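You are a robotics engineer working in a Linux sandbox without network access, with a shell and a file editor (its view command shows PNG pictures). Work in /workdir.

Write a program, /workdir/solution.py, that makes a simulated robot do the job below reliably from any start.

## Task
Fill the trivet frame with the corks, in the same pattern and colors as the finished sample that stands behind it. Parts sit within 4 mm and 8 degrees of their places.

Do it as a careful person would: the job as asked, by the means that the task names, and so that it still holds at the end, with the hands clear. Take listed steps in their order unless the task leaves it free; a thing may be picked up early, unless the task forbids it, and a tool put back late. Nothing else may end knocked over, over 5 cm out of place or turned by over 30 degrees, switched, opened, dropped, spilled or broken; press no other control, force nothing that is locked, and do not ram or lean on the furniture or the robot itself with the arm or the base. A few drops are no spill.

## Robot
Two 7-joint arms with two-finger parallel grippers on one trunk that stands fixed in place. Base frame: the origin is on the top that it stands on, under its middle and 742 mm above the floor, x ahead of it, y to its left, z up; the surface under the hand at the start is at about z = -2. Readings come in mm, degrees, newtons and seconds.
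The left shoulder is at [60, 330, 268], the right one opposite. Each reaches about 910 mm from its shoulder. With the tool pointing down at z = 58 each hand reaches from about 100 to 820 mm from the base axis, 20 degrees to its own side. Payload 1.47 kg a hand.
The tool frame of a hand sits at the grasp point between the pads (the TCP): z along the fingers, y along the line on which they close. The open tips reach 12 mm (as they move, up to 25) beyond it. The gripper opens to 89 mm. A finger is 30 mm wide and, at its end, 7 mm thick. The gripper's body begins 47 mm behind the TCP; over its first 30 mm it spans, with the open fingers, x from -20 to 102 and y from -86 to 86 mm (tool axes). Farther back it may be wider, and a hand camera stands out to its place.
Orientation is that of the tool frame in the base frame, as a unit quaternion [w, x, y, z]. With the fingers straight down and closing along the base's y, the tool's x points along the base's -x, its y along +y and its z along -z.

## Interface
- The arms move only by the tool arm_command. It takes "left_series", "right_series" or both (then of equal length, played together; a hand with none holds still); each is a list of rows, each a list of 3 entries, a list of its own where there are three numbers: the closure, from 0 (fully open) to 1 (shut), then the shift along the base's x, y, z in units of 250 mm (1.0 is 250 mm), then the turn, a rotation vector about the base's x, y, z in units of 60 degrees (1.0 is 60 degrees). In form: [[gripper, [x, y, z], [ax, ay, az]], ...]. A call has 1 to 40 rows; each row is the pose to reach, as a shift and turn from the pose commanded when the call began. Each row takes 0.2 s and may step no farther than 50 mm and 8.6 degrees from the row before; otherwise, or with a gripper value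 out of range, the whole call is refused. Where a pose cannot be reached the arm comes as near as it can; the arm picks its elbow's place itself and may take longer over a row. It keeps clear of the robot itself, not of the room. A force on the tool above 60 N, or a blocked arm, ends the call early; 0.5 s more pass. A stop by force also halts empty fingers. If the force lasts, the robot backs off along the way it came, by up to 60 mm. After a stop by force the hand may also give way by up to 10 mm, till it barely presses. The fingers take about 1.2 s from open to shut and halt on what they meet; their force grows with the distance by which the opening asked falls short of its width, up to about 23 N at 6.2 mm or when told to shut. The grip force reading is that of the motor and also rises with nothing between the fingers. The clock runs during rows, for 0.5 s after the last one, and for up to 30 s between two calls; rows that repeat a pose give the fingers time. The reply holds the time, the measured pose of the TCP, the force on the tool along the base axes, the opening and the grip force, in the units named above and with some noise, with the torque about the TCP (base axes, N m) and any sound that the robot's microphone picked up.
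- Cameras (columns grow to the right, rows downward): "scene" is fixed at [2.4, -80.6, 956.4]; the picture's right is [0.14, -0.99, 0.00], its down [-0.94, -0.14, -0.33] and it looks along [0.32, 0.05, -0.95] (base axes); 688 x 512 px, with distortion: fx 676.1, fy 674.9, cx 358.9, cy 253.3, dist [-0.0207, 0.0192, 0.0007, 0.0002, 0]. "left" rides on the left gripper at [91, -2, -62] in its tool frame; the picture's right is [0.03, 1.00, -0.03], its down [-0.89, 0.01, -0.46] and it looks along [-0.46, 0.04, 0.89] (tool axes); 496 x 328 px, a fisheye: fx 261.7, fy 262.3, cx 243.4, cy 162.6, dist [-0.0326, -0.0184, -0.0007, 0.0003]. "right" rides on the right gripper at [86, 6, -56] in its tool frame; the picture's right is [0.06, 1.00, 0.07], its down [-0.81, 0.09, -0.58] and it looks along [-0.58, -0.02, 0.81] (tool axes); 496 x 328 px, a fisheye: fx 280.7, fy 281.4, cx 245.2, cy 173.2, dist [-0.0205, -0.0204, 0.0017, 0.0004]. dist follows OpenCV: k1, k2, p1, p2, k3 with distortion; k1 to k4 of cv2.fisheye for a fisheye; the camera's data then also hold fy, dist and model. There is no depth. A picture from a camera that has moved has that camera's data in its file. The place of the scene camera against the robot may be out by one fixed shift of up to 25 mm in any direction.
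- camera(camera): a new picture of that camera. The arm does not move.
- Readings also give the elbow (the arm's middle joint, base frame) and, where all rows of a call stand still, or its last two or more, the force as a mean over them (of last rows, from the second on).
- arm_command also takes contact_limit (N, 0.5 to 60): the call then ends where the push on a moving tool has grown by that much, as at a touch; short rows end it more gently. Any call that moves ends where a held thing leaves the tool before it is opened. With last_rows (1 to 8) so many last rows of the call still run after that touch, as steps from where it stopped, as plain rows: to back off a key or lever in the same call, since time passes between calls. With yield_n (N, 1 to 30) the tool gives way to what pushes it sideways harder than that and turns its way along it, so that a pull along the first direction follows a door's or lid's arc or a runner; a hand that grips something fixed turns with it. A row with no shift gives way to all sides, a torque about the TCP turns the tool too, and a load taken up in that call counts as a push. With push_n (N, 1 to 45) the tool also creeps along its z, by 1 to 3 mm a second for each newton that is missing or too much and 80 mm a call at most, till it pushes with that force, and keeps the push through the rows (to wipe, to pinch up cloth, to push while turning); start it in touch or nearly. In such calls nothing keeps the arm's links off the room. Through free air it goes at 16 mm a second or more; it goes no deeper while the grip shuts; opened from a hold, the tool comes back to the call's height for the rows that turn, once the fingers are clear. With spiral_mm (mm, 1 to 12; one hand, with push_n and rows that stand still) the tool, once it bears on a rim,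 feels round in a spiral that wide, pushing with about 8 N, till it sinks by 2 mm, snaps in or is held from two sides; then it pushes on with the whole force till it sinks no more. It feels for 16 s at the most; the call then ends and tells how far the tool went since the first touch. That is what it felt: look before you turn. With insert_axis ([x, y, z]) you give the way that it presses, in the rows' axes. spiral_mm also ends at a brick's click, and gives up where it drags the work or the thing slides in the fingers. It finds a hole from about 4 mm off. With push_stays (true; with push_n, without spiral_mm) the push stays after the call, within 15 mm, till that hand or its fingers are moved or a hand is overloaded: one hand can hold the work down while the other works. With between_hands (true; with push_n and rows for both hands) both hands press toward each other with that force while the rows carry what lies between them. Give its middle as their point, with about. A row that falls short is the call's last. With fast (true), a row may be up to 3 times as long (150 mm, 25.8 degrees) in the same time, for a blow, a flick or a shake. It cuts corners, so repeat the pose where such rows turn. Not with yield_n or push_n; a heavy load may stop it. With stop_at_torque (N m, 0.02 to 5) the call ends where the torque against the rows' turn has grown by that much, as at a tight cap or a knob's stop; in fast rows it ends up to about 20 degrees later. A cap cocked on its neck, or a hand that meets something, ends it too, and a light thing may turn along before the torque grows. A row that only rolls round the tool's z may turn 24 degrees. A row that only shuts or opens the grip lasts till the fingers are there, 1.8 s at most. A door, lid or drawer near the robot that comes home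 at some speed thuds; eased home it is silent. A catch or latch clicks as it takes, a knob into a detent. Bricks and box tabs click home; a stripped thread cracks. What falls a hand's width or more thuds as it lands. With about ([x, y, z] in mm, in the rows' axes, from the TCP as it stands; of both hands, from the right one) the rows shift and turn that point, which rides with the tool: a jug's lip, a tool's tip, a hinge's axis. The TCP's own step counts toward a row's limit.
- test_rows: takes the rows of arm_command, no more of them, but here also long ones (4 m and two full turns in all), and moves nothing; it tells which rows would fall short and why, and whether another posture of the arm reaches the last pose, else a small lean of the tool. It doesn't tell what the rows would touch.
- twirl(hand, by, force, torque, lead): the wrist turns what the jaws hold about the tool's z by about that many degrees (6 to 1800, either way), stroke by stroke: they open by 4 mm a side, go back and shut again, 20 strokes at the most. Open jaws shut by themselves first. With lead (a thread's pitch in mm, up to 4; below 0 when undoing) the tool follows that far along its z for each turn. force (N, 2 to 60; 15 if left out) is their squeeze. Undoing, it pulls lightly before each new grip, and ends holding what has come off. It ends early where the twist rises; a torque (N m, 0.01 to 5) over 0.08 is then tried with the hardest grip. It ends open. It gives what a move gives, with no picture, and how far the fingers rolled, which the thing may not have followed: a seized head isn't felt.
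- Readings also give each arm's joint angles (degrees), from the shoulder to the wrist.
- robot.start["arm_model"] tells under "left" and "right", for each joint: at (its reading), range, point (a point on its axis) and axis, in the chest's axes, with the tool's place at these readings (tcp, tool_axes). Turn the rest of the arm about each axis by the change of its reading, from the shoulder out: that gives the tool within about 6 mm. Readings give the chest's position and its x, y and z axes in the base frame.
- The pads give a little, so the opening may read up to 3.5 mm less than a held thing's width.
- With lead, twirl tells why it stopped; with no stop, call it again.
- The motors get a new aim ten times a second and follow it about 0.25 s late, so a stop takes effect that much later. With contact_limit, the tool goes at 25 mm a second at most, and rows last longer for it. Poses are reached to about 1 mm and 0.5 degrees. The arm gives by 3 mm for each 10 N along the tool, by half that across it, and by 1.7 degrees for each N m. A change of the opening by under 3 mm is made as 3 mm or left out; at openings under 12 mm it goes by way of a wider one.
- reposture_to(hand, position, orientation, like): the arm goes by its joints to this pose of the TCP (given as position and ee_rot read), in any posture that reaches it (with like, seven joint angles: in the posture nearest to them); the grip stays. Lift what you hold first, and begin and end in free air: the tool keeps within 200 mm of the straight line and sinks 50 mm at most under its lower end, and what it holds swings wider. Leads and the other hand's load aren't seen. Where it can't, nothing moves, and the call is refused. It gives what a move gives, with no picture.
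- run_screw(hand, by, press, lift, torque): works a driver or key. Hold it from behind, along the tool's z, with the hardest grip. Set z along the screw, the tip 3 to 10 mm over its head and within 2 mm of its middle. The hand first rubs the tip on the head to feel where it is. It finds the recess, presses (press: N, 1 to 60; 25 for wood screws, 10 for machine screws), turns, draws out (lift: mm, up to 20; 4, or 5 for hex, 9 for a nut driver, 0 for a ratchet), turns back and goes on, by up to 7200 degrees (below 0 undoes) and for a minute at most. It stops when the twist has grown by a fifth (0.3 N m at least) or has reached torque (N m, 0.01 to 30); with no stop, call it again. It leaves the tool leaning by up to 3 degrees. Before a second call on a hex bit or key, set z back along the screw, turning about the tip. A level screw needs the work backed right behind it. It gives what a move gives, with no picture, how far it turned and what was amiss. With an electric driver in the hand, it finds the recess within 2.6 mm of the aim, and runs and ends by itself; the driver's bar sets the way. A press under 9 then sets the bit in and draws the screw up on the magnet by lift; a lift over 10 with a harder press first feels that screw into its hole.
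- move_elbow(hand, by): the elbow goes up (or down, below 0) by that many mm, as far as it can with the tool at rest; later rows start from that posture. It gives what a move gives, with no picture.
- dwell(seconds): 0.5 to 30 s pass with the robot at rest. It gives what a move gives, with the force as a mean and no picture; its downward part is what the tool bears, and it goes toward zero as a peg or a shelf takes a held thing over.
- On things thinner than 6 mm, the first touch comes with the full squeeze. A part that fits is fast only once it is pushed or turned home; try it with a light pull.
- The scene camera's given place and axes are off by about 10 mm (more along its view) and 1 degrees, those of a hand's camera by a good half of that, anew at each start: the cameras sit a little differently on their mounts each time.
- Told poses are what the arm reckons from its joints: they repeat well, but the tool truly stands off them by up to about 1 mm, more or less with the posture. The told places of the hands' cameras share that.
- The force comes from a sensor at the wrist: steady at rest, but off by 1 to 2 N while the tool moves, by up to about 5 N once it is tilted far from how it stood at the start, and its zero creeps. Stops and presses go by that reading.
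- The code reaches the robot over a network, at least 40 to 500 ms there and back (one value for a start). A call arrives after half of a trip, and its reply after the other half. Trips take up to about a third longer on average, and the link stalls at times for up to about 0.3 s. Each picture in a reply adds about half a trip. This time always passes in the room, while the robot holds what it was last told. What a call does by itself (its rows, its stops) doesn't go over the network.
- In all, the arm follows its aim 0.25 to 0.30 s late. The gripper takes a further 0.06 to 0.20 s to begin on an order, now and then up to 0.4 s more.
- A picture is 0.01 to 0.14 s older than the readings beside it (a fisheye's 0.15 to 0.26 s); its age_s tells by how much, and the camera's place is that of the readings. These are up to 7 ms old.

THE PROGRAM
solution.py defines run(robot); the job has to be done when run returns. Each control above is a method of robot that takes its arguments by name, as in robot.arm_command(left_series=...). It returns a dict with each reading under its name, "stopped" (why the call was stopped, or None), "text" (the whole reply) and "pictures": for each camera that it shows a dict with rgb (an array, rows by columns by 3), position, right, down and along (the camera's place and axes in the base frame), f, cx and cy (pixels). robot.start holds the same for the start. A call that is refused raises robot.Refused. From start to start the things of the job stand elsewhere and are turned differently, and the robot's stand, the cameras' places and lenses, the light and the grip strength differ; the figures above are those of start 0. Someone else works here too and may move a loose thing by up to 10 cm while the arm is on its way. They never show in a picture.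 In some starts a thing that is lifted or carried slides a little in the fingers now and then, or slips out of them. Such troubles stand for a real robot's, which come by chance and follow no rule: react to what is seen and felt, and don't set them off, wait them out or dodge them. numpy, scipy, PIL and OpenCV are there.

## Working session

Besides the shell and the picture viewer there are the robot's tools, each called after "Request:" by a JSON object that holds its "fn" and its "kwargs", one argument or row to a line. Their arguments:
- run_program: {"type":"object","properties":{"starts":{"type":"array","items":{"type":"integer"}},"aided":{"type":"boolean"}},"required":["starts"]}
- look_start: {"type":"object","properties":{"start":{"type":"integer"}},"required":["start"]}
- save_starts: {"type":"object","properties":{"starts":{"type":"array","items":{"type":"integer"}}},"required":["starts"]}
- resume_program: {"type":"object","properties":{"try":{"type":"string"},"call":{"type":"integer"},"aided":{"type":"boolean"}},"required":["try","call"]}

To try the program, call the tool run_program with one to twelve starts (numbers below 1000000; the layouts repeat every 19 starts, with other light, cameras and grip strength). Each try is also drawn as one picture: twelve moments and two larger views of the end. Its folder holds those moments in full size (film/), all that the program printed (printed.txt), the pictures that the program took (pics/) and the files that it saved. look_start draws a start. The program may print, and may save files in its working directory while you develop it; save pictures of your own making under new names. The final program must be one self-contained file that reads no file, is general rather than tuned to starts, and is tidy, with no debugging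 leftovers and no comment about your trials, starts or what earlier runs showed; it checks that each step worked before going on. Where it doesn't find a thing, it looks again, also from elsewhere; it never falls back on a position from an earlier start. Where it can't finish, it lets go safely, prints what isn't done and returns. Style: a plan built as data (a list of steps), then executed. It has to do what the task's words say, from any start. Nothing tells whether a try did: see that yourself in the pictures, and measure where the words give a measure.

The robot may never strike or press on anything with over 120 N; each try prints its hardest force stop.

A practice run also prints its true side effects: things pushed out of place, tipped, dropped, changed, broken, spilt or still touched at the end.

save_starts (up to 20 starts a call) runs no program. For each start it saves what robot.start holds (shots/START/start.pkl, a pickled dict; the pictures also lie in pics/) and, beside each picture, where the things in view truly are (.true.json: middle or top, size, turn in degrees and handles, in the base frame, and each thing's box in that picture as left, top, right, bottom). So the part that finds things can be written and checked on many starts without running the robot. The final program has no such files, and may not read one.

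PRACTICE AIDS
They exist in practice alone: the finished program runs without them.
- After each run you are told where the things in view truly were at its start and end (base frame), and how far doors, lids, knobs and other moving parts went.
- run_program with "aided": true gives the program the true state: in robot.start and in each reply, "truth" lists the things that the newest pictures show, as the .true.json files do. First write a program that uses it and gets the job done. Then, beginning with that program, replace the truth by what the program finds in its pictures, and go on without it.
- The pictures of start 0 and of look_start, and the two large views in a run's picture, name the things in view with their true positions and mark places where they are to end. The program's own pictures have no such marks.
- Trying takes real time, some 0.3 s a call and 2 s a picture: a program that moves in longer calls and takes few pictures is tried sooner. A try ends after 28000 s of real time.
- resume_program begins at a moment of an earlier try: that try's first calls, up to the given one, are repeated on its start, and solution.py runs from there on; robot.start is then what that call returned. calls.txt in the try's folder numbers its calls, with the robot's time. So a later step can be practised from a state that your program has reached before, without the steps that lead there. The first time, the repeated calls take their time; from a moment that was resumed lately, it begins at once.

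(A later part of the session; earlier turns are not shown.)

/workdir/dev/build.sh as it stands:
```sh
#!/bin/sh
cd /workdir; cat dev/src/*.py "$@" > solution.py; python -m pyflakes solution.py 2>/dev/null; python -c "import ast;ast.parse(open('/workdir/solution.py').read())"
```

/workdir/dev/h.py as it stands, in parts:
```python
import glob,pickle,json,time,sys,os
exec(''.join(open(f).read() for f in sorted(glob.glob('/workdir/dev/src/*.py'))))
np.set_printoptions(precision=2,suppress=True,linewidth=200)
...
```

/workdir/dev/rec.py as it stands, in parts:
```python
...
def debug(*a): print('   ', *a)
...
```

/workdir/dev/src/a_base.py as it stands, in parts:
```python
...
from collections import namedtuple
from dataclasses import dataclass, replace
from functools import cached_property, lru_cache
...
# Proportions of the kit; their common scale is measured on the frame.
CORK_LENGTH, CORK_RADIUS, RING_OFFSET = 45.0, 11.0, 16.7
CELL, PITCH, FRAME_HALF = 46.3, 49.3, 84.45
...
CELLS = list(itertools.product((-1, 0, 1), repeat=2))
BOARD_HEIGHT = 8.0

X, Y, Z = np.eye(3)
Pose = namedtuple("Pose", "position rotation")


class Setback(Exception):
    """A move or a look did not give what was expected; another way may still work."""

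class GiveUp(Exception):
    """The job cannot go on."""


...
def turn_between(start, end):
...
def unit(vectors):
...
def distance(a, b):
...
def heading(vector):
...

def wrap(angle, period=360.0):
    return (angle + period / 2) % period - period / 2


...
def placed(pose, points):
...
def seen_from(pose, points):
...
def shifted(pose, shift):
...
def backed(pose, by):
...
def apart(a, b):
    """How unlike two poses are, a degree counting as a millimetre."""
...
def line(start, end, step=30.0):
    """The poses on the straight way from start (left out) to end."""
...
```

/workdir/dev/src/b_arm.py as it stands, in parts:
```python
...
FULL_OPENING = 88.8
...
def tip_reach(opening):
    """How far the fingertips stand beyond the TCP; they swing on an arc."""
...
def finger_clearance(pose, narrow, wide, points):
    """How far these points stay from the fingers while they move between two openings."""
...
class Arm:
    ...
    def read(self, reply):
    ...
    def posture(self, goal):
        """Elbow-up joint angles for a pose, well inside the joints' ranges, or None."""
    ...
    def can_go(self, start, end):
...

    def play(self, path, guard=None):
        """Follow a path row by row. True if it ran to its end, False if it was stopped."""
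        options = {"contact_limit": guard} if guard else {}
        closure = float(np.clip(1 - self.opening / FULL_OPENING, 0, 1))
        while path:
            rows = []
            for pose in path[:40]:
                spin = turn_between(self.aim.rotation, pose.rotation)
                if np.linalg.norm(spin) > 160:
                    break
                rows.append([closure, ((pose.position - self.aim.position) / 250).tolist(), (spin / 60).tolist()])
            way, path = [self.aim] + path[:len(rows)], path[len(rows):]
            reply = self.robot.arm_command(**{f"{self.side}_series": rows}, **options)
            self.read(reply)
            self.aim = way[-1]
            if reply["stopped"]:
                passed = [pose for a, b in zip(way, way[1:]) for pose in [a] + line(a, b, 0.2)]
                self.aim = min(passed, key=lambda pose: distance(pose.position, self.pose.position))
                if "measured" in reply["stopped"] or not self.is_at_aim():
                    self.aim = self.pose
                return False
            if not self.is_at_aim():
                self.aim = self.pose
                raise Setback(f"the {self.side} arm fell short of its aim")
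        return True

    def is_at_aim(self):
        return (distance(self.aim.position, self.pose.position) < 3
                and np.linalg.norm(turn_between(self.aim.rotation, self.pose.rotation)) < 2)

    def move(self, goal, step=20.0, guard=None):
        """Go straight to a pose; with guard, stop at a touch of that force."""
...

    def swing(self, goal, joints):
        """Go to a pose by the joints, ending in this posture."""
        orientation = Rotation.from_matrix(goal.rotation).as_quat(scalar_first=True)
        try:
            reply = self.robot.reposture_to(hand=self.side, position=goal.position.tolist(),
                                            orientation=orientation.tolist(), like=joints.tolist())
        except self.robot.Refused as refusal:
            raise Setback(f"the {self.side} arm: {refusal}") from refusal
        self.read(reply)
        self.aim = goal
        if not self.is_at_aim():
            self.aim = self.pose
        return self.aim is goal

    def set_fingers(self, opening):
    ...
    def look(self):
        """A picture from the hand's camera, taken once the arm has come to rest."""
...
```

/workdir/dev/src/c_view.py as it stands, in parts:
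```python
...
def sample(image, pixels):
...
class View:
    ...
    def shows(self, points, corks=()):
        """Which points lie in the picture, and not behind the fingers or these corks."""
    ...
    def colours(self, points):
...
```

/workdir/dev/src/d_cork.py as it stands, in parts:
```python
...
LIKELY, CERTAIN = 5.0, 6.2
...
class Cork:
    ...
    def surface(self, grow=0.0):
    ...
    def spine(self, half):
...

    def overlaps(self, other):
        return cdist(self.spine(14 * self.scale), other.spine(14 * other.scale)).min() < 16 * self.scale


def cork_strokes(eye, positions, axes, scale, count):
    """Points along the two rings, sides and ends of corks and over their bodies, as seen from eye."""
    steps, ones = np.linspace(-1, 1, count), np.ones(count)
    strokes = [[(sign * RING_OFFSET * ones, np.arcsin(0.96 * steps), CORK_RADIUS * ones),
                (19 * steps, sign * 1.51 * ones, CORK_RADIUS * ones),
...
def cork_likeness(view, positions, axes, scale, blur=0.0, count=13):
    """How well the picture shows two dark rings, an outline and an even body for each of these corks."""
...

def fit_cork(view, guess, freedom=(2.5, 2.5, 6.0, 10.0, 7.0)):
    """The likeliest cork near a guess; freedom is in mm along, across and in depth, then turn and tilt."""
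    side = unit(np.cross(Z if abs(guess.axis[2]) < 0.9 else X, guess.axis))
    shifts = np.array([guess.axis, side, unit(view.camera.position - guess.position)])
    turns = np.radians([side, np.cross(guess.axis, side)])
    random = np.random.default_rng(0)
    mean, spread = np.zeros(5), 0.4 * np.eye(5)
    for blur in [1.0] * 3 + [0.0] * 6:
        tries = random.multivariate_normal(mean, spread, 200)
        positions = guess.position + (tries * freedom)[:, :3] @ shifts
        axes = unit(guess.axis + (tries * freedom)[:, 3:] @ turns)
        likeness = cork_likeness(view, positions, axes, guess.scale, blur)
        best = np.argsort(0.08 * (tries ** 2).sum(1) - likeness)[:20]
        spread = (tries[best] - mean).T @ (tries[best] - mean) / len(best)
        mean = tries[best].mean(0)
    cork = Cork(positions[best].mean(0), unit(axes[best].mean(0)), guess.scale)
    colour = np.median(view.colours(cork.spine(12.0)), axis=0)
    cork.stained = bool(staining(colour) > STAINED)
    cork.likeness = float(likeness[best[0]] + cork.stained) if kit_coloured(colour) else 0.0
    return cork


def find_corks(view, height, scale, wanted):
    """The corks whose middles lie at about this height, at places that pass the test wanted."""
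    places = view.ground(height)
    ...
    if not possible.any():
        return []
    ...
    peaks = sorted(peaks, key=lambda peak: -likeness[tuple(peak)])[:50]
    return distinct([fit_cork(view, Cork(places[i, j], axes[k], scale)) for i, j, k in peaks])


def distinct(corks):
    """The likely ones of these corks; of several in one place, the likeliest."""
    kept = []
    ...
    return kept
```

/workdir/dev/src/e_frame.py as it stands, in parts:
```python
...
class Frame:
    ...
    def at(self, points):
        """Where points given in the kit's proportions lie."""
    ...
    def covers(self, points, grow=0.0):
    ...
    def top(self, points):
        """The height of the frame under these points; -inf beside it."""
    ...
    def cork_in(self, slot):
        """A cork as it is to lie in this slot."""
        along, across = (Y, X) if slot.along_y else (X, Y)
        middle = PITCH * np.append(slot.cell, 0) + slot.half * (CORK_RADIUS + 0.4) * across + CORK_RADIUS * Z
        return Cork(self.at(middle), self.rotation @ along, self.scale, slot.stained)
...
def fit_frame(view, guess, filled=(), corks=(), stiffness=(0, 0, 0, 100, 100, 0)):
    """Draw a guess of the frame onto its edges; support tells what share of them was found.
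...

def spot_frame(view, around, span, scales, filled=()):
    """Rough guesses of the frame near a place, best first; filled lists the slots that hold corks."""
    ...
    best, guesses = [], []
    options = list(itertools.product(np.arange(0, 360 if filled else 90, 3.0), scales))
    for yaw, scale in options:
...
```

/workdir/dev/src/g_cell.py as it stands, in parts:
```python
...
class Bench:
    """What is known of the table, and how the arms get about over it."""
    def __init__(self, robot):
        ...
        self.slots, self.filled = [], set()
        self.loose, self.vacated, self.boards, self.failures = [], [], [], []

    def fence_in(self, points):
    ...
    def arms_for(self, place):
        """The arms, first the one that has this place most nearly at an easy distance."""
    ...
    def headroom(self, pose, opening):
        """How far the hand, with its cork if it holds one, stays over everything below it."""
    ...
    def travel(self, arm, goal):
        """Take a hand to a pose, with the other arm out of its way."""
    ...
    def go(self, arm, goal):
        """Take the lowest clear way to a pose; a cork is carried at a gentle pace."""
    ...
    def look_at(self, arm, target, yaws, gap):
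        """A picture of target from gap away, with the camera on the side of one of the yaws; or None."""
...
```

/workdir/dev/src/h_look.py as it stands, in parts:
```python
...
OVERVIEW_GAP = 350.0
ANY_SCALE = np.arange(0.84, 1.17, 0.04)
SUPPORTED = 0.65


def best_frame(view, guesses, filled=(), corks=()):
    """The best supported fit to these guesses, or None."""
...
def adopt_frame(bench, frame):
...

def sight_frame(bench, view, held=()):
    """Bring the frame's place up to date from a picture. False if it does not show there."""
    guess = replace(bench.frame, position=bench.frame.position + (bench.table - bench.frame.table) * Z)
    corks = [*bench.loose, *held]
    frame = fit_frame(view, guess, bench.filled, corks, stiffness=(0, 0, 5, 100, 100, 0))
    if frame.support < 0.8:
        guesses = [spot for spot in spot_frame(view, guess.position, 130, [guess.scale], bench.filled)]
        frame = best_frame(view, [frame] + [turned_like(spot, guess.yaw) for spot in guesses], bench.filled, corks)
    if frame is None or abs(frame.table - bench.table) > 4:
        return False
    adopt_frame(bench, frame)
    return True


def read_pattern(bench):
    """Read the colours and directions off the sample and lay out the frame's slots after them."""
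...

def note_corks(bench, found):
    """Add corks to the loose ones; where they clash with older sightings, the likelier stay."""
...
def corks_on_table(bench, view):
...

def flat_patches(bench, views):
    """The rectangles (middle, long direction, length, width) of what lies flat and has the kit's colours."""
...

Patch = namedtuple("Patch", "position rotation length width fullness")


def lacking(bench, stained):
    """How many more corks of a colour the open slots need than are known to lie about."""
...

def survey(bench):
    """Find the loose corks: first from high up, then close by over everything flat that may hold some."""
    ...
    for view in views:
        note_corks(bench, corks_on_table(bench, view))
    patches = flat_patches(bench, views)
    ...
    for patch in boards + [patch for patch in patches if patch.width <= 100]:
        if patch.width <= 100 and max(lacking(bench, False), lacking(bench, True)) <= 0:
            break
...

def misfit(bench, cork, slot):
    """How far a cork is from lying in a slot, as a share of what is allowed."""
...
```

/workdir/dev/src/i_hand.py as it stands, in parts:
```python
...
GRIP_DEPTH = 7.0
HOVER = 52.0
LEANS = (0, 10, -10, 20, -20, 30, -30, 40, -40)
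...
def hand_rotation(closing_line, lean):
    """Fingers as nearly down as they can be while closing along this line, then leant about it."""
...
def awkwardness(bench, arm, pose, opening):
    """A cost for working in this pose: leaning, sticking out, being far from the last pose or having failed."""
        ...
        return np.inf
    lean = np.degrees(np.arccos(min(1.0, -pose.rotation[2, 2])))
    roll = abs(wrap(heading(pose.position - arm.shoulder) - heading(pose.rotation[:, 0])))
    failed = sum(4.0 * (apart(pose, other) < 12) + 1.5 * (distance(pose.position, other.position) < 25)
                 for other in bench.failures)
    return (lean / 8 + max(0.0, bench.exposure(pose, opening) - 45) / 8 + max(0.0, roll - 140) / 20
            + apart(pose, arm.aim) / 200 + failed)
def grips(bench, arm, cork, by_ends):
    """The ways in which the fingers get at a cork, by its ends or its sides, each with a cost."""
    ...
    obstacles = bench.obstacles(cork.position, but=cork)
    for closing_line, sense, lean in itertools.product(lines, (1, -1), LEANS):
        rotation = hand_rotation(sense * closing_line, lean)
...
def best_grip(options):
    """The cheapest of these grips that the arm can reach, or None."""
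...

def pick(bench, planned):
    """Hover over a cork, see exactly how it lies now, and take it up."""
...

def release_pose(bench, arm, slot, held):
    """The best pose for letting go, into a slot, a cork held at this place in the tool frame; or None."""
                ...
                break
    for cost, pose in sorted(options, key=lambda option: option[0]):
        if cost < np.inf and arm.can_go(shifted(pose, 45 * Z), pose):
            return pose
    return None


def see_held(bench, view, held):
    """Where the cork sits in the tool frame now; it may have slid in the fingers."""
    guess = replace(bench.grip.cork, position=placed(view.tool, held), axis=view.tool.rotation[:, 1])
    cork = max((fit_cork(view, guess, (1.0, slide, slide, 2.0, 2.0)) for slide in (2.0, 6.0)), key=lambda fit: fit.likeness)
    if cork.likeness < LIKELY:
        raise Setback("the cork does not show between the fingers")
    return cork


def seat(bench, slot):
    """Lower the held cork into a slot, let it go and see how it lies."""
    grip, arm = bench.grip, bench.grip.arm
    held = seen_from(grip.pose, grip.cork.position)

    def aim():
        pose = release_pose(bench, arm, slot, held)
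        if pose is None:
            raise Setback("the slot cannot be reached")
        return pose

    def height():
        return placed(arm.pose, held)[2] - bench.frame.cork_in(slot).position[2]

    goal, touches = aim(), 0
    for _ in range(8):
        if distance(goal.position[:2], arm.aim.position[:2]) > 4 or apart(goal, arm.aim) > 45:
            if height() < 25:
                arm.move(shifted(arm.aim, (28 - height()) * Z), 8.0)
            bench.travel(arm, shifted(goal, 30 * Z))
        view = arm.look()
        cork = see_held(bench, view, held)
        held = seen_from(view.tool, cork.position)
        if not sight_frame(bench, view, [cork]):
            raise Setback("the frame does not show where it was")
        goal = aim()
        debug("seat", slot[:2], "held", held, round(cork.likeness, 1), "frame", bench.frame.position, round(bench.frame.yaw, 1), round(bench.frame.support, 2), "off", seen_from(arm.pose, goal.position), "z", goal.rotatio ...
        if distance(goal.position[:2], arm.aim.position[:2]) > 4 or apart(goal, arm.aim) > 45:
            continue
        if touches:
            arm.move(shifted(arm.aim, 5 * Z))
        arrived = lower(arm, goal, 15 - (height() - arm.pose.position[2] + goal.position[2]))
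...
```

View /workdir/o.png

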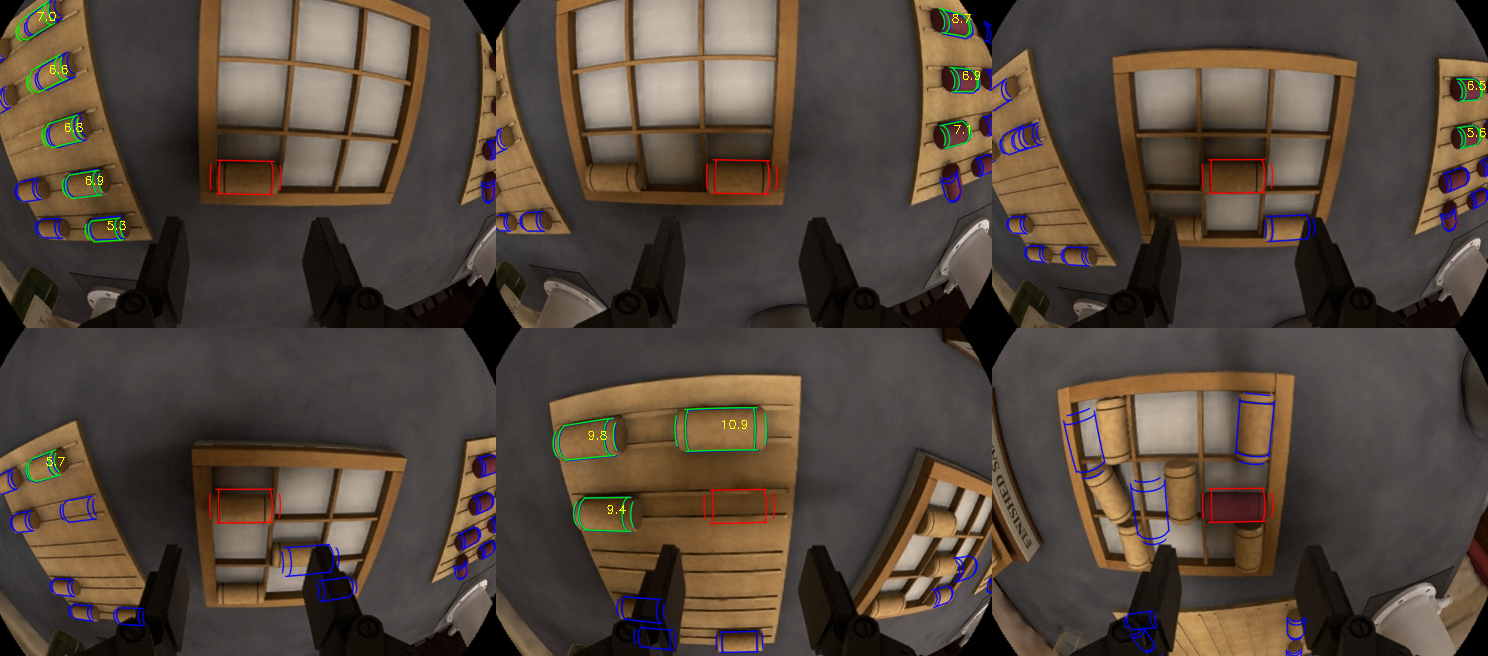

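```bash
cd /workdir; cp -r dev/src dev/src_v1; cat > /tmp/ed.py <<'E'
import re
def sub(f,a,b,n=1):
    p='/workdir/dev/src/'+f+'.py'; s=open(p).read(); assert s.count(a)>=1,(f,a); assert n==0 or s.count(a)==n,(f,a,s.count(a)); open(p,'w').write(s.replace(a,b))
def cut(f,a,b,new):
    "replace from marker a up to (not including) marker b (None: end)"
    p='/workdir/dev/src/'+f+'.py'; s=open(p).read(); i=s.index(a); j=s.index(b,i+1) if b else len(s); open(p,'w').write(s[:i]+new+s[j:])
E
cp /tmp/ed.py dev/ed.py
cat > /tmp/e1.py <<'E'
exec(open('/workdir/dev/ed.py').read())
sub('a_base','45.0, 11.0, 16.7','45.0, 11.0, 16.8')
sub('a_base','BOARD_HEIGHT = 8.0\n','')
sub('a_base','from dataclasses','from contextlib import contextmanager\nfrom dataclasses')
cut('a_base','class GiveUp','# ----','')
sub('a_base','def wrap(','''def angle_between(axis, other):
    """The angle between two lines."""
    return float(np.degrees(np.arccos(min(1.0, abs(axis @ other)))))


def wrap(''')
sub('a_base','X, Y, Z = np.eye(3)\n','X, Y, Z = np.eye(3)\nFLAT = X + Y\n')
cut('b_arm','    def play(','    def is_at_aim','''    def command(self, path, **options):
        """Send one call's rows; tells why it was stopped, if it was."""
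        closure = float(np.clip(1 - self.opening / FULL_OPENING, 0, 1))
        rows = [[closure, ((pose.position - self.aim.position) / 250).tolist(),
                 (turn_between(self.aim.rotation, pose.rotation) / 60).tolist()] for pose in path]
        return self.call(self.robot.arm_command, **{f"{self.side}_series": rows}, **options)

    def call(self, control, **arguments):
        try:
            reply = control(**arguments)
        except self.robot.Refused as refusal:
            raise Setback(f"the {self.side} arm: {refusal}") from refusal
        self.read(reply)
        return reply["stopped"]

    def play(self, path, guard=None):
        """Follow a path row by row. True if it ran to its end, False if it was stopped."""
        while path:
            part = list(itertools.takewhile(
                lambda pose: np.linalg.norm(turn_between(self.aim.rotation, pose.rotation)) < 160, path[:40]))
            stopped = self.command(part, **({"contact_limit": guard} if guard else {}))
            way, path, self.aim = [self.aim] + part, path[len(part):], part[-1]
            if stopped:
                passed = [pose for a, b in zip(way, way[1:]) for pose in [a] + line(a, b, 0.2)]
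                self.aim = min(passed, key=lambda pose: distance(pose.position, self.pose.position))
                if "measured" in stopped or not self.is_at_aim():
                    self.aim = self.pose
                return False
            if not self.is_at_aim():
                self.aim = self.pose
                raise Setback(f"the {self.side} arm fell short of its aim")
        return True

''')
cut('b_arm','    def swing(','        self.aim = goal','''    def wipe(self, goal, force):
        """Go slowly to a pose while pressing on what lies under the fingertips."""
        self.command([self.aim] * 3 + line(self.aim, goal, 1.5), push_n=force)
        self.aim = self.pose

    def swing(self, goal, joints):
        """Go to a pose by the joints, ending in this posture."""
        orientation = Rotation.from_matrix(goal.rotation).as_quat(scalar_first=True)
        self.call(self.robot.reposture_to, hand=self.side, position=goal.position.tolist(),
                  orientation=orientation.tolist(), like=joints.tolist())
''')

sub('d_cork','''    def overlaps(self, other):
        return cdist(self.spine(14 * self.scale), other.spine(14 * other.scale)).min() < 16 * self.scale
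''','''    def overlaps(self, other):
        return cdist(self.spine(14 * self.scale), other.spine(14 * other.scale)).min() < 16 * self.scale

    def echoes(self, other, eye):
        """Whether this is just the other cork again, taken to be nearer or farther as seen from eye."""
        aside = np.linalg.norm(np.cross(other.position - eye, unit(self.position - eye)))
        return aside < 10 * self.scale and angle_between(self.axis, other.axis) < 30
''')
sub('d_cork','def fit_cork(view, guess,','def fit_cork(views, guess,')
sub('d_cork','unit(view.camera.position - guess.position)])','unit(sum(view.camera.position - guess.position for view in views))])')
sub('d_cork','likeness = cork_likeness(view, positions, axes, guess.scale, blur)','likeness = np.mean([cork_likeness(view, positions, axes, guess.scale, blur) for view in views], axis=0)')
sub('d_cork','np.median(view.colours(cork.spine(12.0)), axis=0)','np.median([view.colours(cork.spine(12.0)) for view in views], axis=(0, 1))')
sub('d_cork','distinct([fit_cork(view, Cork(places[i, j], axes[k], scale)) for i, j, k in peaks])','distinct([fit_cork([view], Cork(places[i, j], axes[k], scale)) for i, j, k in peaks], [view])')
cut('d_cork','def distinct(',None,'''def distinct(corks, views):
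    """The likely ones of these corks; of several in one place or line of sight, the likeliest."""
    def same(cork, other):
        return cork.overlaps(other) or all(cork.echoes(other, view.camera.position) for view in views)

    kept = []
    for cork in sorted(corks, key=lambda cork: -cork.likeness):
        if cork.likeness > LIKELY and not any(same(cork, other) for other in kept):
            kept.append(cork)
    return kept


''')

sub('e_frame','slot.half * (CORK_RADIUS + 0.4) * across + CORK_RADIUS * Z','CORK_RADIUS * (slot.half * across + Z)')
sub('e_frame','def spot_frame(view, around, span, scales, filled=()):','def spot_frame(view, around, span, scales, yaw=0.0, filled=()):')
sub('e_frame','np.arange(0, 360 if filled else 90, 3.0)','yaw + np.arange(-45, 45, 3.0)')

sub('g_cell','self.loose, self.vacated, self.boards, self.failures = [], [], [], []','''self.loose, self.vacated, self.failures = [], [], []

    @contextmanager
    def attempt(self, pose):
        """Remember the pose if what is done there fails, so that another is preferred next time."""
        try:
            yield
        except Setback:
            self.failures.append(pose)
            raise

    def failures_near(self, place):
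        return sum(distance(pose.position[:2], place[:2]) < 20 for pose in self.failures)

    def open_slots(self):
        return [slot for slot in self.slots if slot not in self.filled]

    def strays(self):
        """The corks that lie in or on the frame without being in a slot, the highest first."""
        return sorted((cork for cork in self.loose if self.frame.covers(cork.position)),
                      key=lambda cork: -cork.position[2])''')

sub('h_look','GiveUp','Setback',0)
cut('h_look','def sight_frame(','def read_pattern','''def sight_frame(bench, view, held=()):
    """Bring the frame's place up to date from a picture. False if it does not show there."""
    guess = replace(bench.frame, position=bench.frame.position + (bench.table - bench.frame.table) * Z)
    corks = [*bench.loose, *held]
    frame = fit_frame(view, guess, bench.filled, corks, stiffness=(2, 2, 5, 100, 100, 2))
    if frame.support < 0.45 or apart(frame, guess) > 4:
        spots = spot_frame(view, guess.position, 130, [guess.scale], guess.yaw, bench.filled)
        frame = best_frame(view, [frame] + spots, bench.filled, corks)
    if frame is None or abs(frame.table - bench.table) > 0.025 * distance(view.camera.position, frame.position):
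        return False
    adopt_frame(bench, frame)
    return True


''')
cut('h_look','def note_corks(','def flat_patches','''def note_corks(bench, view, expected=()):
    """Bring the corks beside the frame up to date; those that should show but do not become less likely."""
    def wanted(places):
        beside = ~bench.frame.covers(places) & np.isinf(bench.sample.top(places))
        return beside & (np.linalg.norm(places - bench.frame.position, axis=-1) < 650)

    found = find_corks(view, bench.table + 16 * bench.frame.scale, bench.frame.scale, wanted)
    found += [fit_cork([view], cork) for cork in expected]
    found = [cork for cork in found if wanted(cork.position) and cork.position[2] > bench.table + 4]
    older = [cork for cork in bench.loose if cork not in expected]
    for cork in older:
        sight = view.camera.position - cork.position
        in_sight = np.linalg.norm(sight) < min(260, 1.4 * sight[2]) and view.shows(cork.surface(), found).all()
        cork.likeness = min(cork.likeness, CERTAIN) - 0.7 * bool(in_sight and wanted(cork.position))
    bench.loose = distinct(found + older, [view])
    for cork in bench.loose:
        if cork.likeness > CERTAIN:
            bench.fence_in(cork.surface())


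''')
sub('h_look','Patch = namedtuple("Patch", "position rotation length width fullness")\n\n\n','')
sub('h_look','SUPPORTED = 0.65\n','SUPPORTED = 0.65\n\nPatch = namedtuple("Patch", "position rotation length width fullness")\n')
cut('h_look','def lacking(','def survey','''def corks_missing(bench):
    """Whether the open slots need more corks of a colour than are known to lie about."""
    return any(sum(slot.stained == stained for slot in bench.open_slots())
               > sum(cork.stained == stained for cork in bench.loose) for stained in (False, True))


''')
sub('h_look','note_corks(bench, corks_on_table(bench, view))','note_corks(bench, view)',0)
sub('h_look','max(lacking(bench, False), lacking(bench, True)) <= 0','not corks_missing(bench)')
cut('h_look','def misfit(',None,'''def lies_in(bench, cork, slot):
    meant = bench.frame.cork_in(slot)
    return (cork.likeness > LIKELY and cork.stained == slot.stained and angle_between(cork.axis, meant.axis) < 6.5
            and np.abs(seen_from(Pose(meant.position, bench.frame.rotation), cork.position)).max() < 2.3)


def view_frame(bench):
    """Two pictures of the whole frame from opposite sides, which also bring its place up to date."""
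    for gap, swing in [(130, 0), (130, 40), (OVERVIEW_GAP, 0), (130, -40), (160, 20)]:
        middle, views, places = bench.frame.position, [], []
        arm = bench.arms_for(middle)[0]
        arm.set_fingers(FULL_OPENING)
        yaws = heading(middle - arm.shoulder) + swing + np.array([-80, 80])
        for yaw in sorted(yaws, key=lambda yaw: abs(wrap(yaw - heading(arm.aim.rotation[:, 0])))):
            view = bench.look_at(arm, middle, yaw + np.array([0, 25, -25]), gap)
            if view and sight_frame(bench, view):
                views.append(view)
                places.append(bench.frame.position)
        if len(views) == 2 and gap < OVERVIEW_GAP and distance(*places) < 3 and distance(places[0], middle) < 30:
            adopt_frame(bench, replace(bench.frame, position=np.mean(places, axis=0)))
            return views
    raise Setback("the frame does not show")


def corks_in_frame(bench, views):
    frame = bench.frame
    guesses = [cork for view in views for height in (14, 28)
               for cork in find_corks(view, frame.at(height * Z)[2], frame.scale, frame.covers)]
    found = [fit_cork(views, guess, (2.0, 2.0, 4.0, 6.0, 7.0)) for guess in [*map(frame.cork_in, bench.slots), *guesses]]
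    return distinct([cork for cork in found if frame.covers(cork.position)
                     and cork.position[2] > frame.at(7 * Z)[2]], views)


def inspect(bench):
    """See which slots hold their corks; whatever else lies in or on the frame counts as loose."""
    views = view_frame(bench)
    found = corks_in_frame(bench, views)
    bench.filled = {slot for slot in bench.slots if any(lies_in(bench, cork, slot) for cork in found)}
    bench.loose = [cork for cork in bench.loose if not bench.frame.covers(cork.position)]
    for view in views if bench.open_slots() else ():
        note_corks(bench, view)
    bench.loose += [cork for cork in found if not any(lies_in(bench, cork, slot) for slot in bench.filled)]
    debug("inspect", len(bench.filled), "weakest", np.array([c.likeness for c in found[-3:]]), "strays", [(seen_from(bench.frame, c.position), c.axis @ bench.frame.rotation, round(c.likeness, 1)) for c in bench.strays()], round(bench.frame.support, 2))


''')

sub('i_hand','''    lean = np.degrees(np.arccos(min(1.0, -pose.rotation[2, 2])))
''','''    lean = angle_between(pose.rotation[:, 2], Z)
''')
sub('i_hand','''    failed = sum(4.0 * (apart(pose, other) < 12) + 1.5 * (distance(pose.position, other.position) < 25)
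                 for other in bench.failures)
''','''    failed = 1.5 * bench.failures_near(pose.position) + sum(4.0 * (apart(pose, other) < 12) for other in bench.failures)
''')
sub('i_hand','itertools.product(lines, (1, -1), LEANS):','itertools.product(lines, (1, -1), LEANS[-4:] if upright else LEANS):')
cut('i_hand','def pick(','def release_pose','''def best_pose(arm, options):
    """Of these pairs of a cost and a pose, the cheapest pose to which the arm can come down, or None."""
    for cost, pose in sorted(options, key=lambda option: option[0]):
        if cost < np.inf and arm.can_go(shifted(pose, 45 * Z), pose):
            return pose
    return None


def review_grip(bench, planned):
    """From right over a cork, see exactly how it lies now and suit the grip to that."""
    note_corks(bench, planned.arm.look(), [planned.cork])
    corks = [cork for cork in bench.loose if cork.likeness > CERTAIN and cork.stained == planned.cork.stained
             and distance(cork.position, planned.cork.position) < 15]
    grip = best_grip((cost, grip) for cork in corks for cost, grip in grips(bench, planned.arm, cork, planned.by_ends)
                     if apart(grip.pose, planned.pose) < 35)
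    if grip is None:
        raise Setback("the cork does not lie as expected")
    return grip


def pick(bench, grip):
    arm = grip.arm
    with bench.attempt(grip.pose):
        arm.set_fingers(grip.opening)
        bench.travel(arm, backed(grip.pose, HOVER))
        if grip.cork not in bench.strays():
            grip = review_grip(bench, grip)
        debug("pick", arm.side, grip.cork.position, round(grip.cork.likeness, 1), "z", grip.pose.rotation[:, 2], grip.by_ends, seen_from(grip.pose, grip.cork.position), round(grip.opening))
        arm.set_fingers(grip.opening)
        if not (arm.move(backed(grip.pose, 22), guard=3.0) and arm.move(grip.pose, 2.0, guard=2.5)):
            raise Setback("the fingers met something on their way down")
        arm.set_fingers(grip.width - 8)
        if abs(arm.width - grip.width) > 3.5:
            arm.set_fingers(grip.opening)
            raise Setback("the fingers did not close on the cork as expected")
    bench.grip = grip
    bench.loose.remove(grip.cork)
    on_board = 15 < grip.cork.position[2] - bench.table < 24 and not bench.frame.covers(grip.cork.position, 30)
    if on_board and abs(grip.cork.axis[2]) < 0.07:
        bench.vacated.append(grip.cork)
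    if not arm.move(shifted(grip.pose, 32 * Z), 8.0):
        raise Setback("the cork did not come up")


''')
sub('i_hand','''    for cost, pose in sorted(options, key=lambda option: option[0]):
        if cost < np.inf and arm.can_go(shifted(pose, 45 * Z), pose):
            return pose
    return None


def see_held''','''    return best_pose(arm, options)


def see_held''')
cut('i_hand','def see_held(',None,'''def see_held(bench, view, held):
    """The cork between the fingers; it may have slid from held, its place in the tool frame."""
    guess = replace(bench.grip.cork, position=placed(view.tool, held), axis=view.tool.rotation[:, 1])
    fits = [fit_cork([view], guess, (1.0, slide, slide, 2.0, 2.0)) for slide in (2.0, 6.0)]
    cork = max(fits, key=lambda fit: fit.likeness)
    if cork.likeness < LIKELY or not holding(bench):
        raise Setback("the cork does not show between the fingers")
    return cork


def holding(bench):
    return bench.grip is not None and bench.grip.arm.width > bench.grip.width - 4


def line_up(bench, slot, held, goal):
    """Bring the cork over its slot, as one picture of both shows them. Gives held and goal anew."""
    arm = bench.grip.arm
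    for _ in range(4):
        bench.travel(arm, shifted(goal, 30 * Z))
        view = arm.look()
        cork = see_held(bench, view, held)
        if not sight_frame(bench, view, [cork]) and not bench.failures_near(goal.position):
            raise Setback("the frame does not show where it was")
        held, before = seen_from(view.tool, cork.position), goal
        goal = release_pose(bench, arm, slot, held)
        if goal is None:
            break
        debug("seat", slot[:2], "held", held, round(cork.likeness, 1), "frame", bench.frame.position, round(bench.frame.yaw, 1), round(bench.frame.support, 2), "off", seen_from(arm.pose, goal.position), "z", goal.rotation[:, 2])
        if apart(goal, before) < 15:
            return held, goal
    raise Setback("the cork cannot be brought over its slot")


def seat(bench, slot, goal):
    """Lower the held cork into a slot, feeling lengthwise for the way in, and let it go."""
    arm, held = bench.grip.arm, seen_from(bench.grip.pose, bench.grip.cork.position)
    with bench.attempt(goal):
        for lengthwise in (0.0, 0.0, 1.2, -1.2, 0.0):
            held, goal = line_up(bench, slot, held, goal)
            seated = bench.frame.cork_in(slot).position[2]
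            fall = placed(goal, held)[2] - seated
            arrived = lower(arm, shifted(goal, lengthwise * goal.rotation[:, 1]), max(16 - fall, 5))
            height = placed(arm.pose, held)[2] - seated
            debug("  down", arrived, "height", round(height, 1), "off", seen_from(arm.pose, goal.position))
            if not holding(bench):
                raise Setback("the cork slipped out")
            if arrived or height < 5.5 or (lengthwise and height > 15):
                break
        if height > 15:
            raise Setback("something is in the way over the slot")
    let_go(bench)


def lower(arm, goal, pause):
    """Go down to a pose until a touch; at the height pause over it, make up for the joints' slack."""
    above = shifted(goal, pause * Z)
    if not arm.move(above, 4.0, guard=2.5):
        return False
    return arm.move(shifted(goal, (above.position - arm.pose.position) * FLAT), 1.5, guard=2.0)


def let_go(bench):
    arm = bench.grip.arm
    arm.set_fingers(bench.grip.width + 4)
    bench.grip = None
    arm.move(backed(arm.aim, 20), 4.0)
    arm.opening = FULL_OPENING
    arm.move(shifted(arm.aim, 30 * Z))


def lay_aside(bench, for_arms=()):
    """Put the held cork down where another has lain, within reach of one of these arms if any are named."""
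    grip, arm = bench.grip, bench.grip.arm
    held, held_axis = seen_from(grip.pose, grip.cork.position), grip.cork.axis @ grip.pose.rotation
    options = []
    for place in bench.vacated:
        if bench.frame.covers(place.position, 30) or any(distance(cork.position, place.position) < 40 for cork in bench.loose):
            continue
        if for_arms and not any(best_grip(grips(bench, other, place, True)) for other in for_arms):
            continue
        obstacles = bench.obstacles(place.position)
        closing_line = unit(place.axis * FLAT if grip.by_ends else np.cross(Z, place.axis))
        for sense, lean in itertools.product((1, -1), LEANS):
            rotation = hand_rotation(sense * closing_line, lean)
            slope = abs(rotation[2] @ held_axis)
            pose = Pose(place.position + slope * CORK_LENGTH / 2 * Z - rotation @ held, rotation)
            if finger_clearance(pose, grip.width, grip.width + 4, obstacles) > 1:
                options.append((30 * slope + awkwardness(bench, arm, pose, grip.width), pose))
    pose = best_pose(arm, options)
    if pose is None:
        raise Setback("there is no place to lay the cork aside")
    with bench.attempt(pose):
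        bench.travel(arm, shifted(pose, 35 * Z))
        lower(arm, pose, 8.0)
        if not holding(bench) or arm.pose.position[2] > pose.position[2] + 8:
            raise Setback("the cork could not be laid aside")
    let_go(bench)
    note_corks(bench, arm.look())


def roll(bench, cork, start, end):
    """Roll a cork under the flat of the fingertips; it goes half as far as they do."""
    opening = 12.0
    height = cork.position[2] + CORK_RADIUS * cork.scale + tip_reach(opening)
    poses = [Pose(start * FLAT + height * Z, hand_rotation(sense * unit(cork.axis * FLAT), 0)) for sense in (1, -1)]
    for arm in bench.arms_for(start):
        pose = best_pose(arm, [(awkwardness(bench, arm, pose, opening), pose) for pose in poses])
        if pose is not None and arm.can_go(pose, shifted(pose, (end - start) * FLAT)):
            break
    else:
        raise Setback("neither arm can reach the cork to roll it")
    arm.set_fingers(opening)
    bench.travel(arm, backed(pose, 40))
    touched = not (arm.move(backed(pose, 12), guard=2.5) and arm.move(backed(pose, -4), 1.2, guard=2.0))
    debug("roll", arm.side, touched, seen_from(pose, arm.pose.position), end - start)
    if touched:
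        arm.wipe(shifted(arm.aim, (end - start) * FLAT), 2.5)
    debug("  end", seen_from(pose, arm.pose.position))
    arm.move(backed(arm.aim, 40), 5.0)


''')

cut('j_job','Step = ',None,'''SPARE_ROUNDS = 12

Step = namedtuple("Step", "purpose action arguments tries", defaults=[(), 1])


def stock_grips(bench, stained, arms, by_ends):
    """The grips on all loose corks of a colour; no arm reaches far over to the other's side."""
    return [(cost + 4 * max(0.0, CERTAIN - cork.likeness), grip)
            for cork in bench.loose if cork.stained == stained
            for arm in arms if np.sign(arm.shoulder[1]) * cork.position[1] > -200
            for cost, grip in grips(bench, arm, cork, by_ends)]


def fill(bench, slot):
    """Take a cork to a slot by its ends, first laying one ready if none can be taken so."""
    scale = bench.frame.scale
    held = (tip_reach(CORK_LENGTH * scale) + CORK_RADIUS * scale - GRIP_DEPTH) * Z
    able = [arm for arm in bench.arms if release_pose(bench, arm, slot, held)]
    with bench.attempt(Pose(bench.frame.cork_in(slot).position, np.eye(3))):
        if not able:
            raise Setback("neither arm can reach the slot")
        grip = best_grip(stock_grips(bench, slot.stained, able, True)) or lay_ready(bench, slot.stained, able)
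    pick(bench, grip)
    goal = release_pose(bench, grip.arm, slot, seen_from(bench.grip.pose, bench.grip.cork.position))
    seat(bench, slot, goal or release_pose(bench, grip.arm, slot, held))
    view = grip.arm.look()
    sight_frame(bench, view, [bench.frame.cork_in(slot)])
    cork = fit_cork([view], bench.frame.cork_in(slot), (1.5, 2.0, 3.0, 4.0, 7.0))
    debug("  check", (cork.position - bench.frame.cork_in(slot).position) @ bench.frame.rotation, round(angle_between(cork.axis, bench.frame.cork_in(slot).axis), 1), round(cork.likeness, 1), round(bench.frame.support, 2))
    if not lies_in(bench, cork, slot):
        raise Setback("the cork is not seen to lie in its slot")
    bench.filled.add(slot)


def lay_ready(bench, stained, arms):
    """Look for more corks, or move one, so that one of these arms can take it by its ends. Gives that grip."""
    def any_grip():
        return best_grip(stock_grips(bench, stained, bench.arms, True) + stock_grips(bench, stained, bench.arms, False))

    if not any_grip():
        survey(bench)
    if not best_grip(stock_grips(bench, stained, arms, True)) and any_grip():
        pick(bench, any_grip())
        lay_aside(bench, arms)
    grip = best_grip(stock_grips(bench, stained, arms, True))
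    if not grip:
        raise Setback("no fitting cork can be taken")
    return grip


def put_right(bench, cork):
    """Roll a stray cork into its slot if it is nearly there; else take it out, or roll it to where that can be done."""
    earlier = bench.failures_near(cork.position)
    bench.failures.append(Pose(cork.position, np.eye(3)))
    homes = [home.position for home in map(bench.frame.cork_in, bench.open_slots())
             if home.stained == cork.stained and angle_between(home.axis, cork.axis) < 22
             and distance(home.position, cork.position) < 14 and cork.position[2] < home.position[2] + 8]
    grip = best_grip(option for arm in bench.arms for by_ends in (True, False) for option in grips(bench, arm, cork, by_ends))
    if homes and earlier % 4 < 2:
        home = min(homes, key=lambda home: distance(home, cork.position))
        roll(bench, cork, 2 * cork.position - home, home)
    elif grip:
        pick(bench, grip)
        lay_aside(bench)
    else:
        way = min((bench.frame.at(PITCH * np.append(cell, 0)) * FLAT - cork.position * FLAT for cell in CELLS), key=np.linalg.norm)
        roll(bench, cork, cork.position, cork.position + 2 * np.clip(way, -CORK_RADIUS, CORK_RADIUS))


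def free_hand(bench):
    """After a setback: come up from the work and put back whatever is still held."""
    for arm in bench.out:
        arm.move(shifted(arm.aim, 35 * Z * (bench.headroom(arm.aim, arm.opening) < 0)), 8.0)
    if holding(bench):
        lay_aside(bench)
    bench.grip = None


def set_down(bench):
    """As a last resort, lower a held cork until it touches something and let it go there."""
    if holding(bench):
        arm = bench.grip.arm
        arm.move(shifted(arm.aim, (bench.table + 36 - arm.aim.position[2]) * Z), 3.0, guard=2.5)
        let_go(bench)
    bench.grip = None


def withdrawal(bench):
    return [Step(f"fold the {arm.side} arm away", Bench.park, (arm,), 3) for arm in bench.arms]


def preparation(bench):
    return [*withdrawal(bench),
            Step("find the frame", find_frame, tries=2),
            *[Step(f"calibrate the {arm.side} camera", calibrate, (arm,), 2) for arm in bench.arms],
            Step("read the sample", read_pattern, tries=2),
            Step("find the corks", survey, tries=2)]


def remaining_work(bench):
    """The steps that are left, as far as is known: plain corks first, slots that gave trouble last."""
    def order(slot):
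        middle = bench.frame.at(PITCH * np.append(slot.cell, 0))
        trouble = bench.failures_near(bench.frame.cork_in(slot).position) // 3
        return trouble, slot.stained, min(distance(middle, arm.shoulder) for arm in bench.arms), slot.cell, slot.half

    if bench.strays() and bench.open_slots():
        return [Step("put a stray cork right", put_right, (bench.strays()[0],))]
    return [Step(f"fill {describe(slot)}", fill, (slot,)) for slot in sorted(bench.open_slots(), key=order)]


def describe(slot):
    return f"{'stained' if slot.stained else 'plain'} slot {'AB'[slot.half > 0]} of cell {slot.cell}"


RELEASE = [Step("free the hand", free_hand, tries=3)]
LAST_RESORT = [Step("set the cork down", set_down, tries=2)]
REVIEW = [Step("inspect the frame", inspect, tries=2)]


def execute(bench, plan):
    """Carry out the steps in order. False as soon as one has failed in all its tries."""
    for step in plan:
        print(step.purpose)
        for _ in range(step.tries):
            try:
                step.action(bench, *step.arguments)
                break
            except Setback as setback:
                print(f"  {setback}")
        else:
            return False
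    return True


def run(robot):
    bench = Bench(robot)
    going = execute(bench, preparation(bench))
    most, spare = 0, SPARE_ROUNDS
    while going and spare and bench.open_slots():
        if not execute(bench, remaining_work(bench)) and not execute(bench, RELEASE):
            execute(bench, LAST_RESORT)
        going = execute(bench, REVIEW)
        most, spare = max(most, len(bench.filled)), SPARE_ROUNDS if len(bench.filled) > most else spare - 1
    execute(bench, withdrawal(bench))
    if not bench.slots:
        print("Not done: no cork has been laid in the frame.")
    elif bench.open_slots():
        print("Not done:", ", ".join(map(describe, bench.open_slots())))
    else:
        print("Done: the frame is filled like the sample." if going else "Not done: the last inspection of the frame.")


''')
E
python /tmp/e1.py && dev/build.sh dev/rec.py
```

```text
(no output)
```

Request:
{"fn": "run_program", "kwargs": {
  "starts": [0,10]
}}

```text
start 0: the program ran to its end; ended at 736 s after 388 calls; force stops 0; side effects: none; picture: runs/011_start0/film.png
truly, at the start (base frame, mm): trivet frame middle [339.0, 68.0, 10.0], turned -99.0 degrees; plain cork middle [442.0, 274.0, 17.0], turned 91.0 degrees; plain cork middle [439.0, 350.0, 17.0], turned 92.0 degrees; stained cork middle [394.0, -246.0, 17.0], turned 92.0 degrees; stained cork middle [387.0, -164.0, 17.0], turned 94.0 degrees; plain cork middle [393.0, 266.0, 17.0], turned 92.0 degrees; plain cork middle [390.0, 349.0, 17.0], turned 92.0 degrees; stained cork middle [342.0, -250.0, 17.0], turned 94.0 degrees; stained cork middle [336.0, -177.0, 17.0], turned 92.0 degrees; plain cork middle [343.0, 265.0, 17.0], turned 92.0 degrees; plain cork middle [340.0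, 347.0, 17.0], turned 92.0 degrees; stained cork middle [290.0, -256.0, 17.0], turned 96.0 degrees; stained cork middle [284.0, -172.0, 17.0], turned 94.0 degrees; plain cork middle [293.0, 263.0, 17.0], turned 92.0 degrees; plain cork middle [290.0, 345.0, 17.0], turned 92.0 degrees; stained cork middle [238.0, -258.0, 17.0], turned 93.0 degrees
truly, at the end (base frame, mm): trivet frame middle [339.0, 68.0, 10.0], turned -99.0 degrees; plain cork middle [390.0, 12.0, 21.0], turned 83.0 degrees; plain cork middle [368.0, 15.0, 21.0], turned 83.0 degrees; stained cork middle [330.0, 10.0, 21.0], turned 171.0 degrees; stained cork middle [290.0, 65.0, 21.0], turned 171.0 degrees; plain cork middle [294.0, 27.0, 21.0], turned 82.0 degrees; plain cork middle [327.0, 70.0, 21.0], turned 82.0 degrees; stained cork middle [348.0, 125.0, 21.0], turned 171.0 degrees; stained cork middle [387.0, 72.0, 21.0], turned -8.0 degrees; plain cork middle [273.0, 30.0, 21.0], turned 81.0 degrees; plain cork middle [287.0, 124.0, 21.0], turned 81.0 degrees; stained cork middle [333.0, 32.0, 21.0], turned 170.0 degrees; stained cork middle [294.0, 86.0, 21.0], turned -8.0 degrees; plain cork middle [310.0, 120.0, 21.0], turned 81.0 degrees; plain cork middle [382.0, 110.0, 21.0], turned 81.0 degrees; stained cork middle [384.0, 50.0, 21.0], turned 172.0 degrees

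start 10: the program ran to its end; ended at 731 s after 369 calls; force stops 0; side effects: none; picture: runs/011_start10/film.png
truly, at the start (base frame, mm): trivet frame middle [312.0, 114.0, 6.0], turned -96.0 degrees; plain cork middle [529.0, 312.0, 13.0], turned 83.0 degrees; plain cork middle [537.0, 382.0, 13.0], turned 83.0 degrees; stained cork middle [425.0, -171.0, 16.0], turned 165.0 degrees; stained cork middle [426.0, -110.0, 13.0], turned 82.0 degrees; plain cork middle [476.0, 326.0, 13.0], turned 85.0 degrees; plain cork middle [483.0, 389.0, 13.0], turned 83.0 degrees; stained cork middle [361.0, -179.0, 13.0], turned 82.0 degrees; stained cork middle [372.0, -102.0, 13.0], turned 82.0 degrees; plain cork middle [450.0, 140.0, 5.0], turned 94.0 degrees; plain cork middle [429.0, 395.0, 13.0], turned 83.0 degrees; stained cork middle [306.0, -172.0, 13.0], turned 82.0 degrees; stained cork middle [317.0, -95.0, 13.0], turned -98.0 degrees; plain cork middle [366.0, 330.0, 13.0], turned 84.0 degrees; plain cork middle [375.0, 401.0, 13.0], turned 83.0 degrees; stained cork middle [252.0, -164.0, 13.0], turned 82.0 degrees
truly, at the end (base frame, mm): trivet frame middle [312.0, 114.0, 6.0], turned -96.0 degrees; plain cork middle [322.0, 113.0, 17.0], turned -97.0 degrees; plain cork middle [345.0, 60.0, 17.0], turned 84.0 degrees; stained cork middle [363.0, 119.0, 17.0], turned 173.0 degrees; stained cork middle [319.0, 175.0, 17.0], turned -7.0 degrees; plain cork middle [378.0, 157.0, 17.0], turned 83.0 degrees; plain cork middle [356.0, 159.0, 17.0], turned 83.0 degrees; stained cork middle [361.0, 97.0, 17.0], turned -7.0 degrees; stained cork middle [261.0, 108.0, 17.0], turned -7.0 degrees; plain cork middle [368.0, 59.0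, 17.0], turned 84.0 degrees; plain cork middle [300.0, 115.0, 17.0], turned 83.0 degrees; stained cork middle [309.0, 76.0, 17.0], turned -6.0 degrees; stained cork middle [316.0, 153.0, 17.0], turned 173.0 degrees; plain cork middle [280.0, 167.0, 17.0], turned 84.0 degrees; plain cork middle [269.0, 69.0, 17.0], turned 85.0 degrees; stained cork middle [306.0, 53.0, 17.0], turned -6.0 degrees
```

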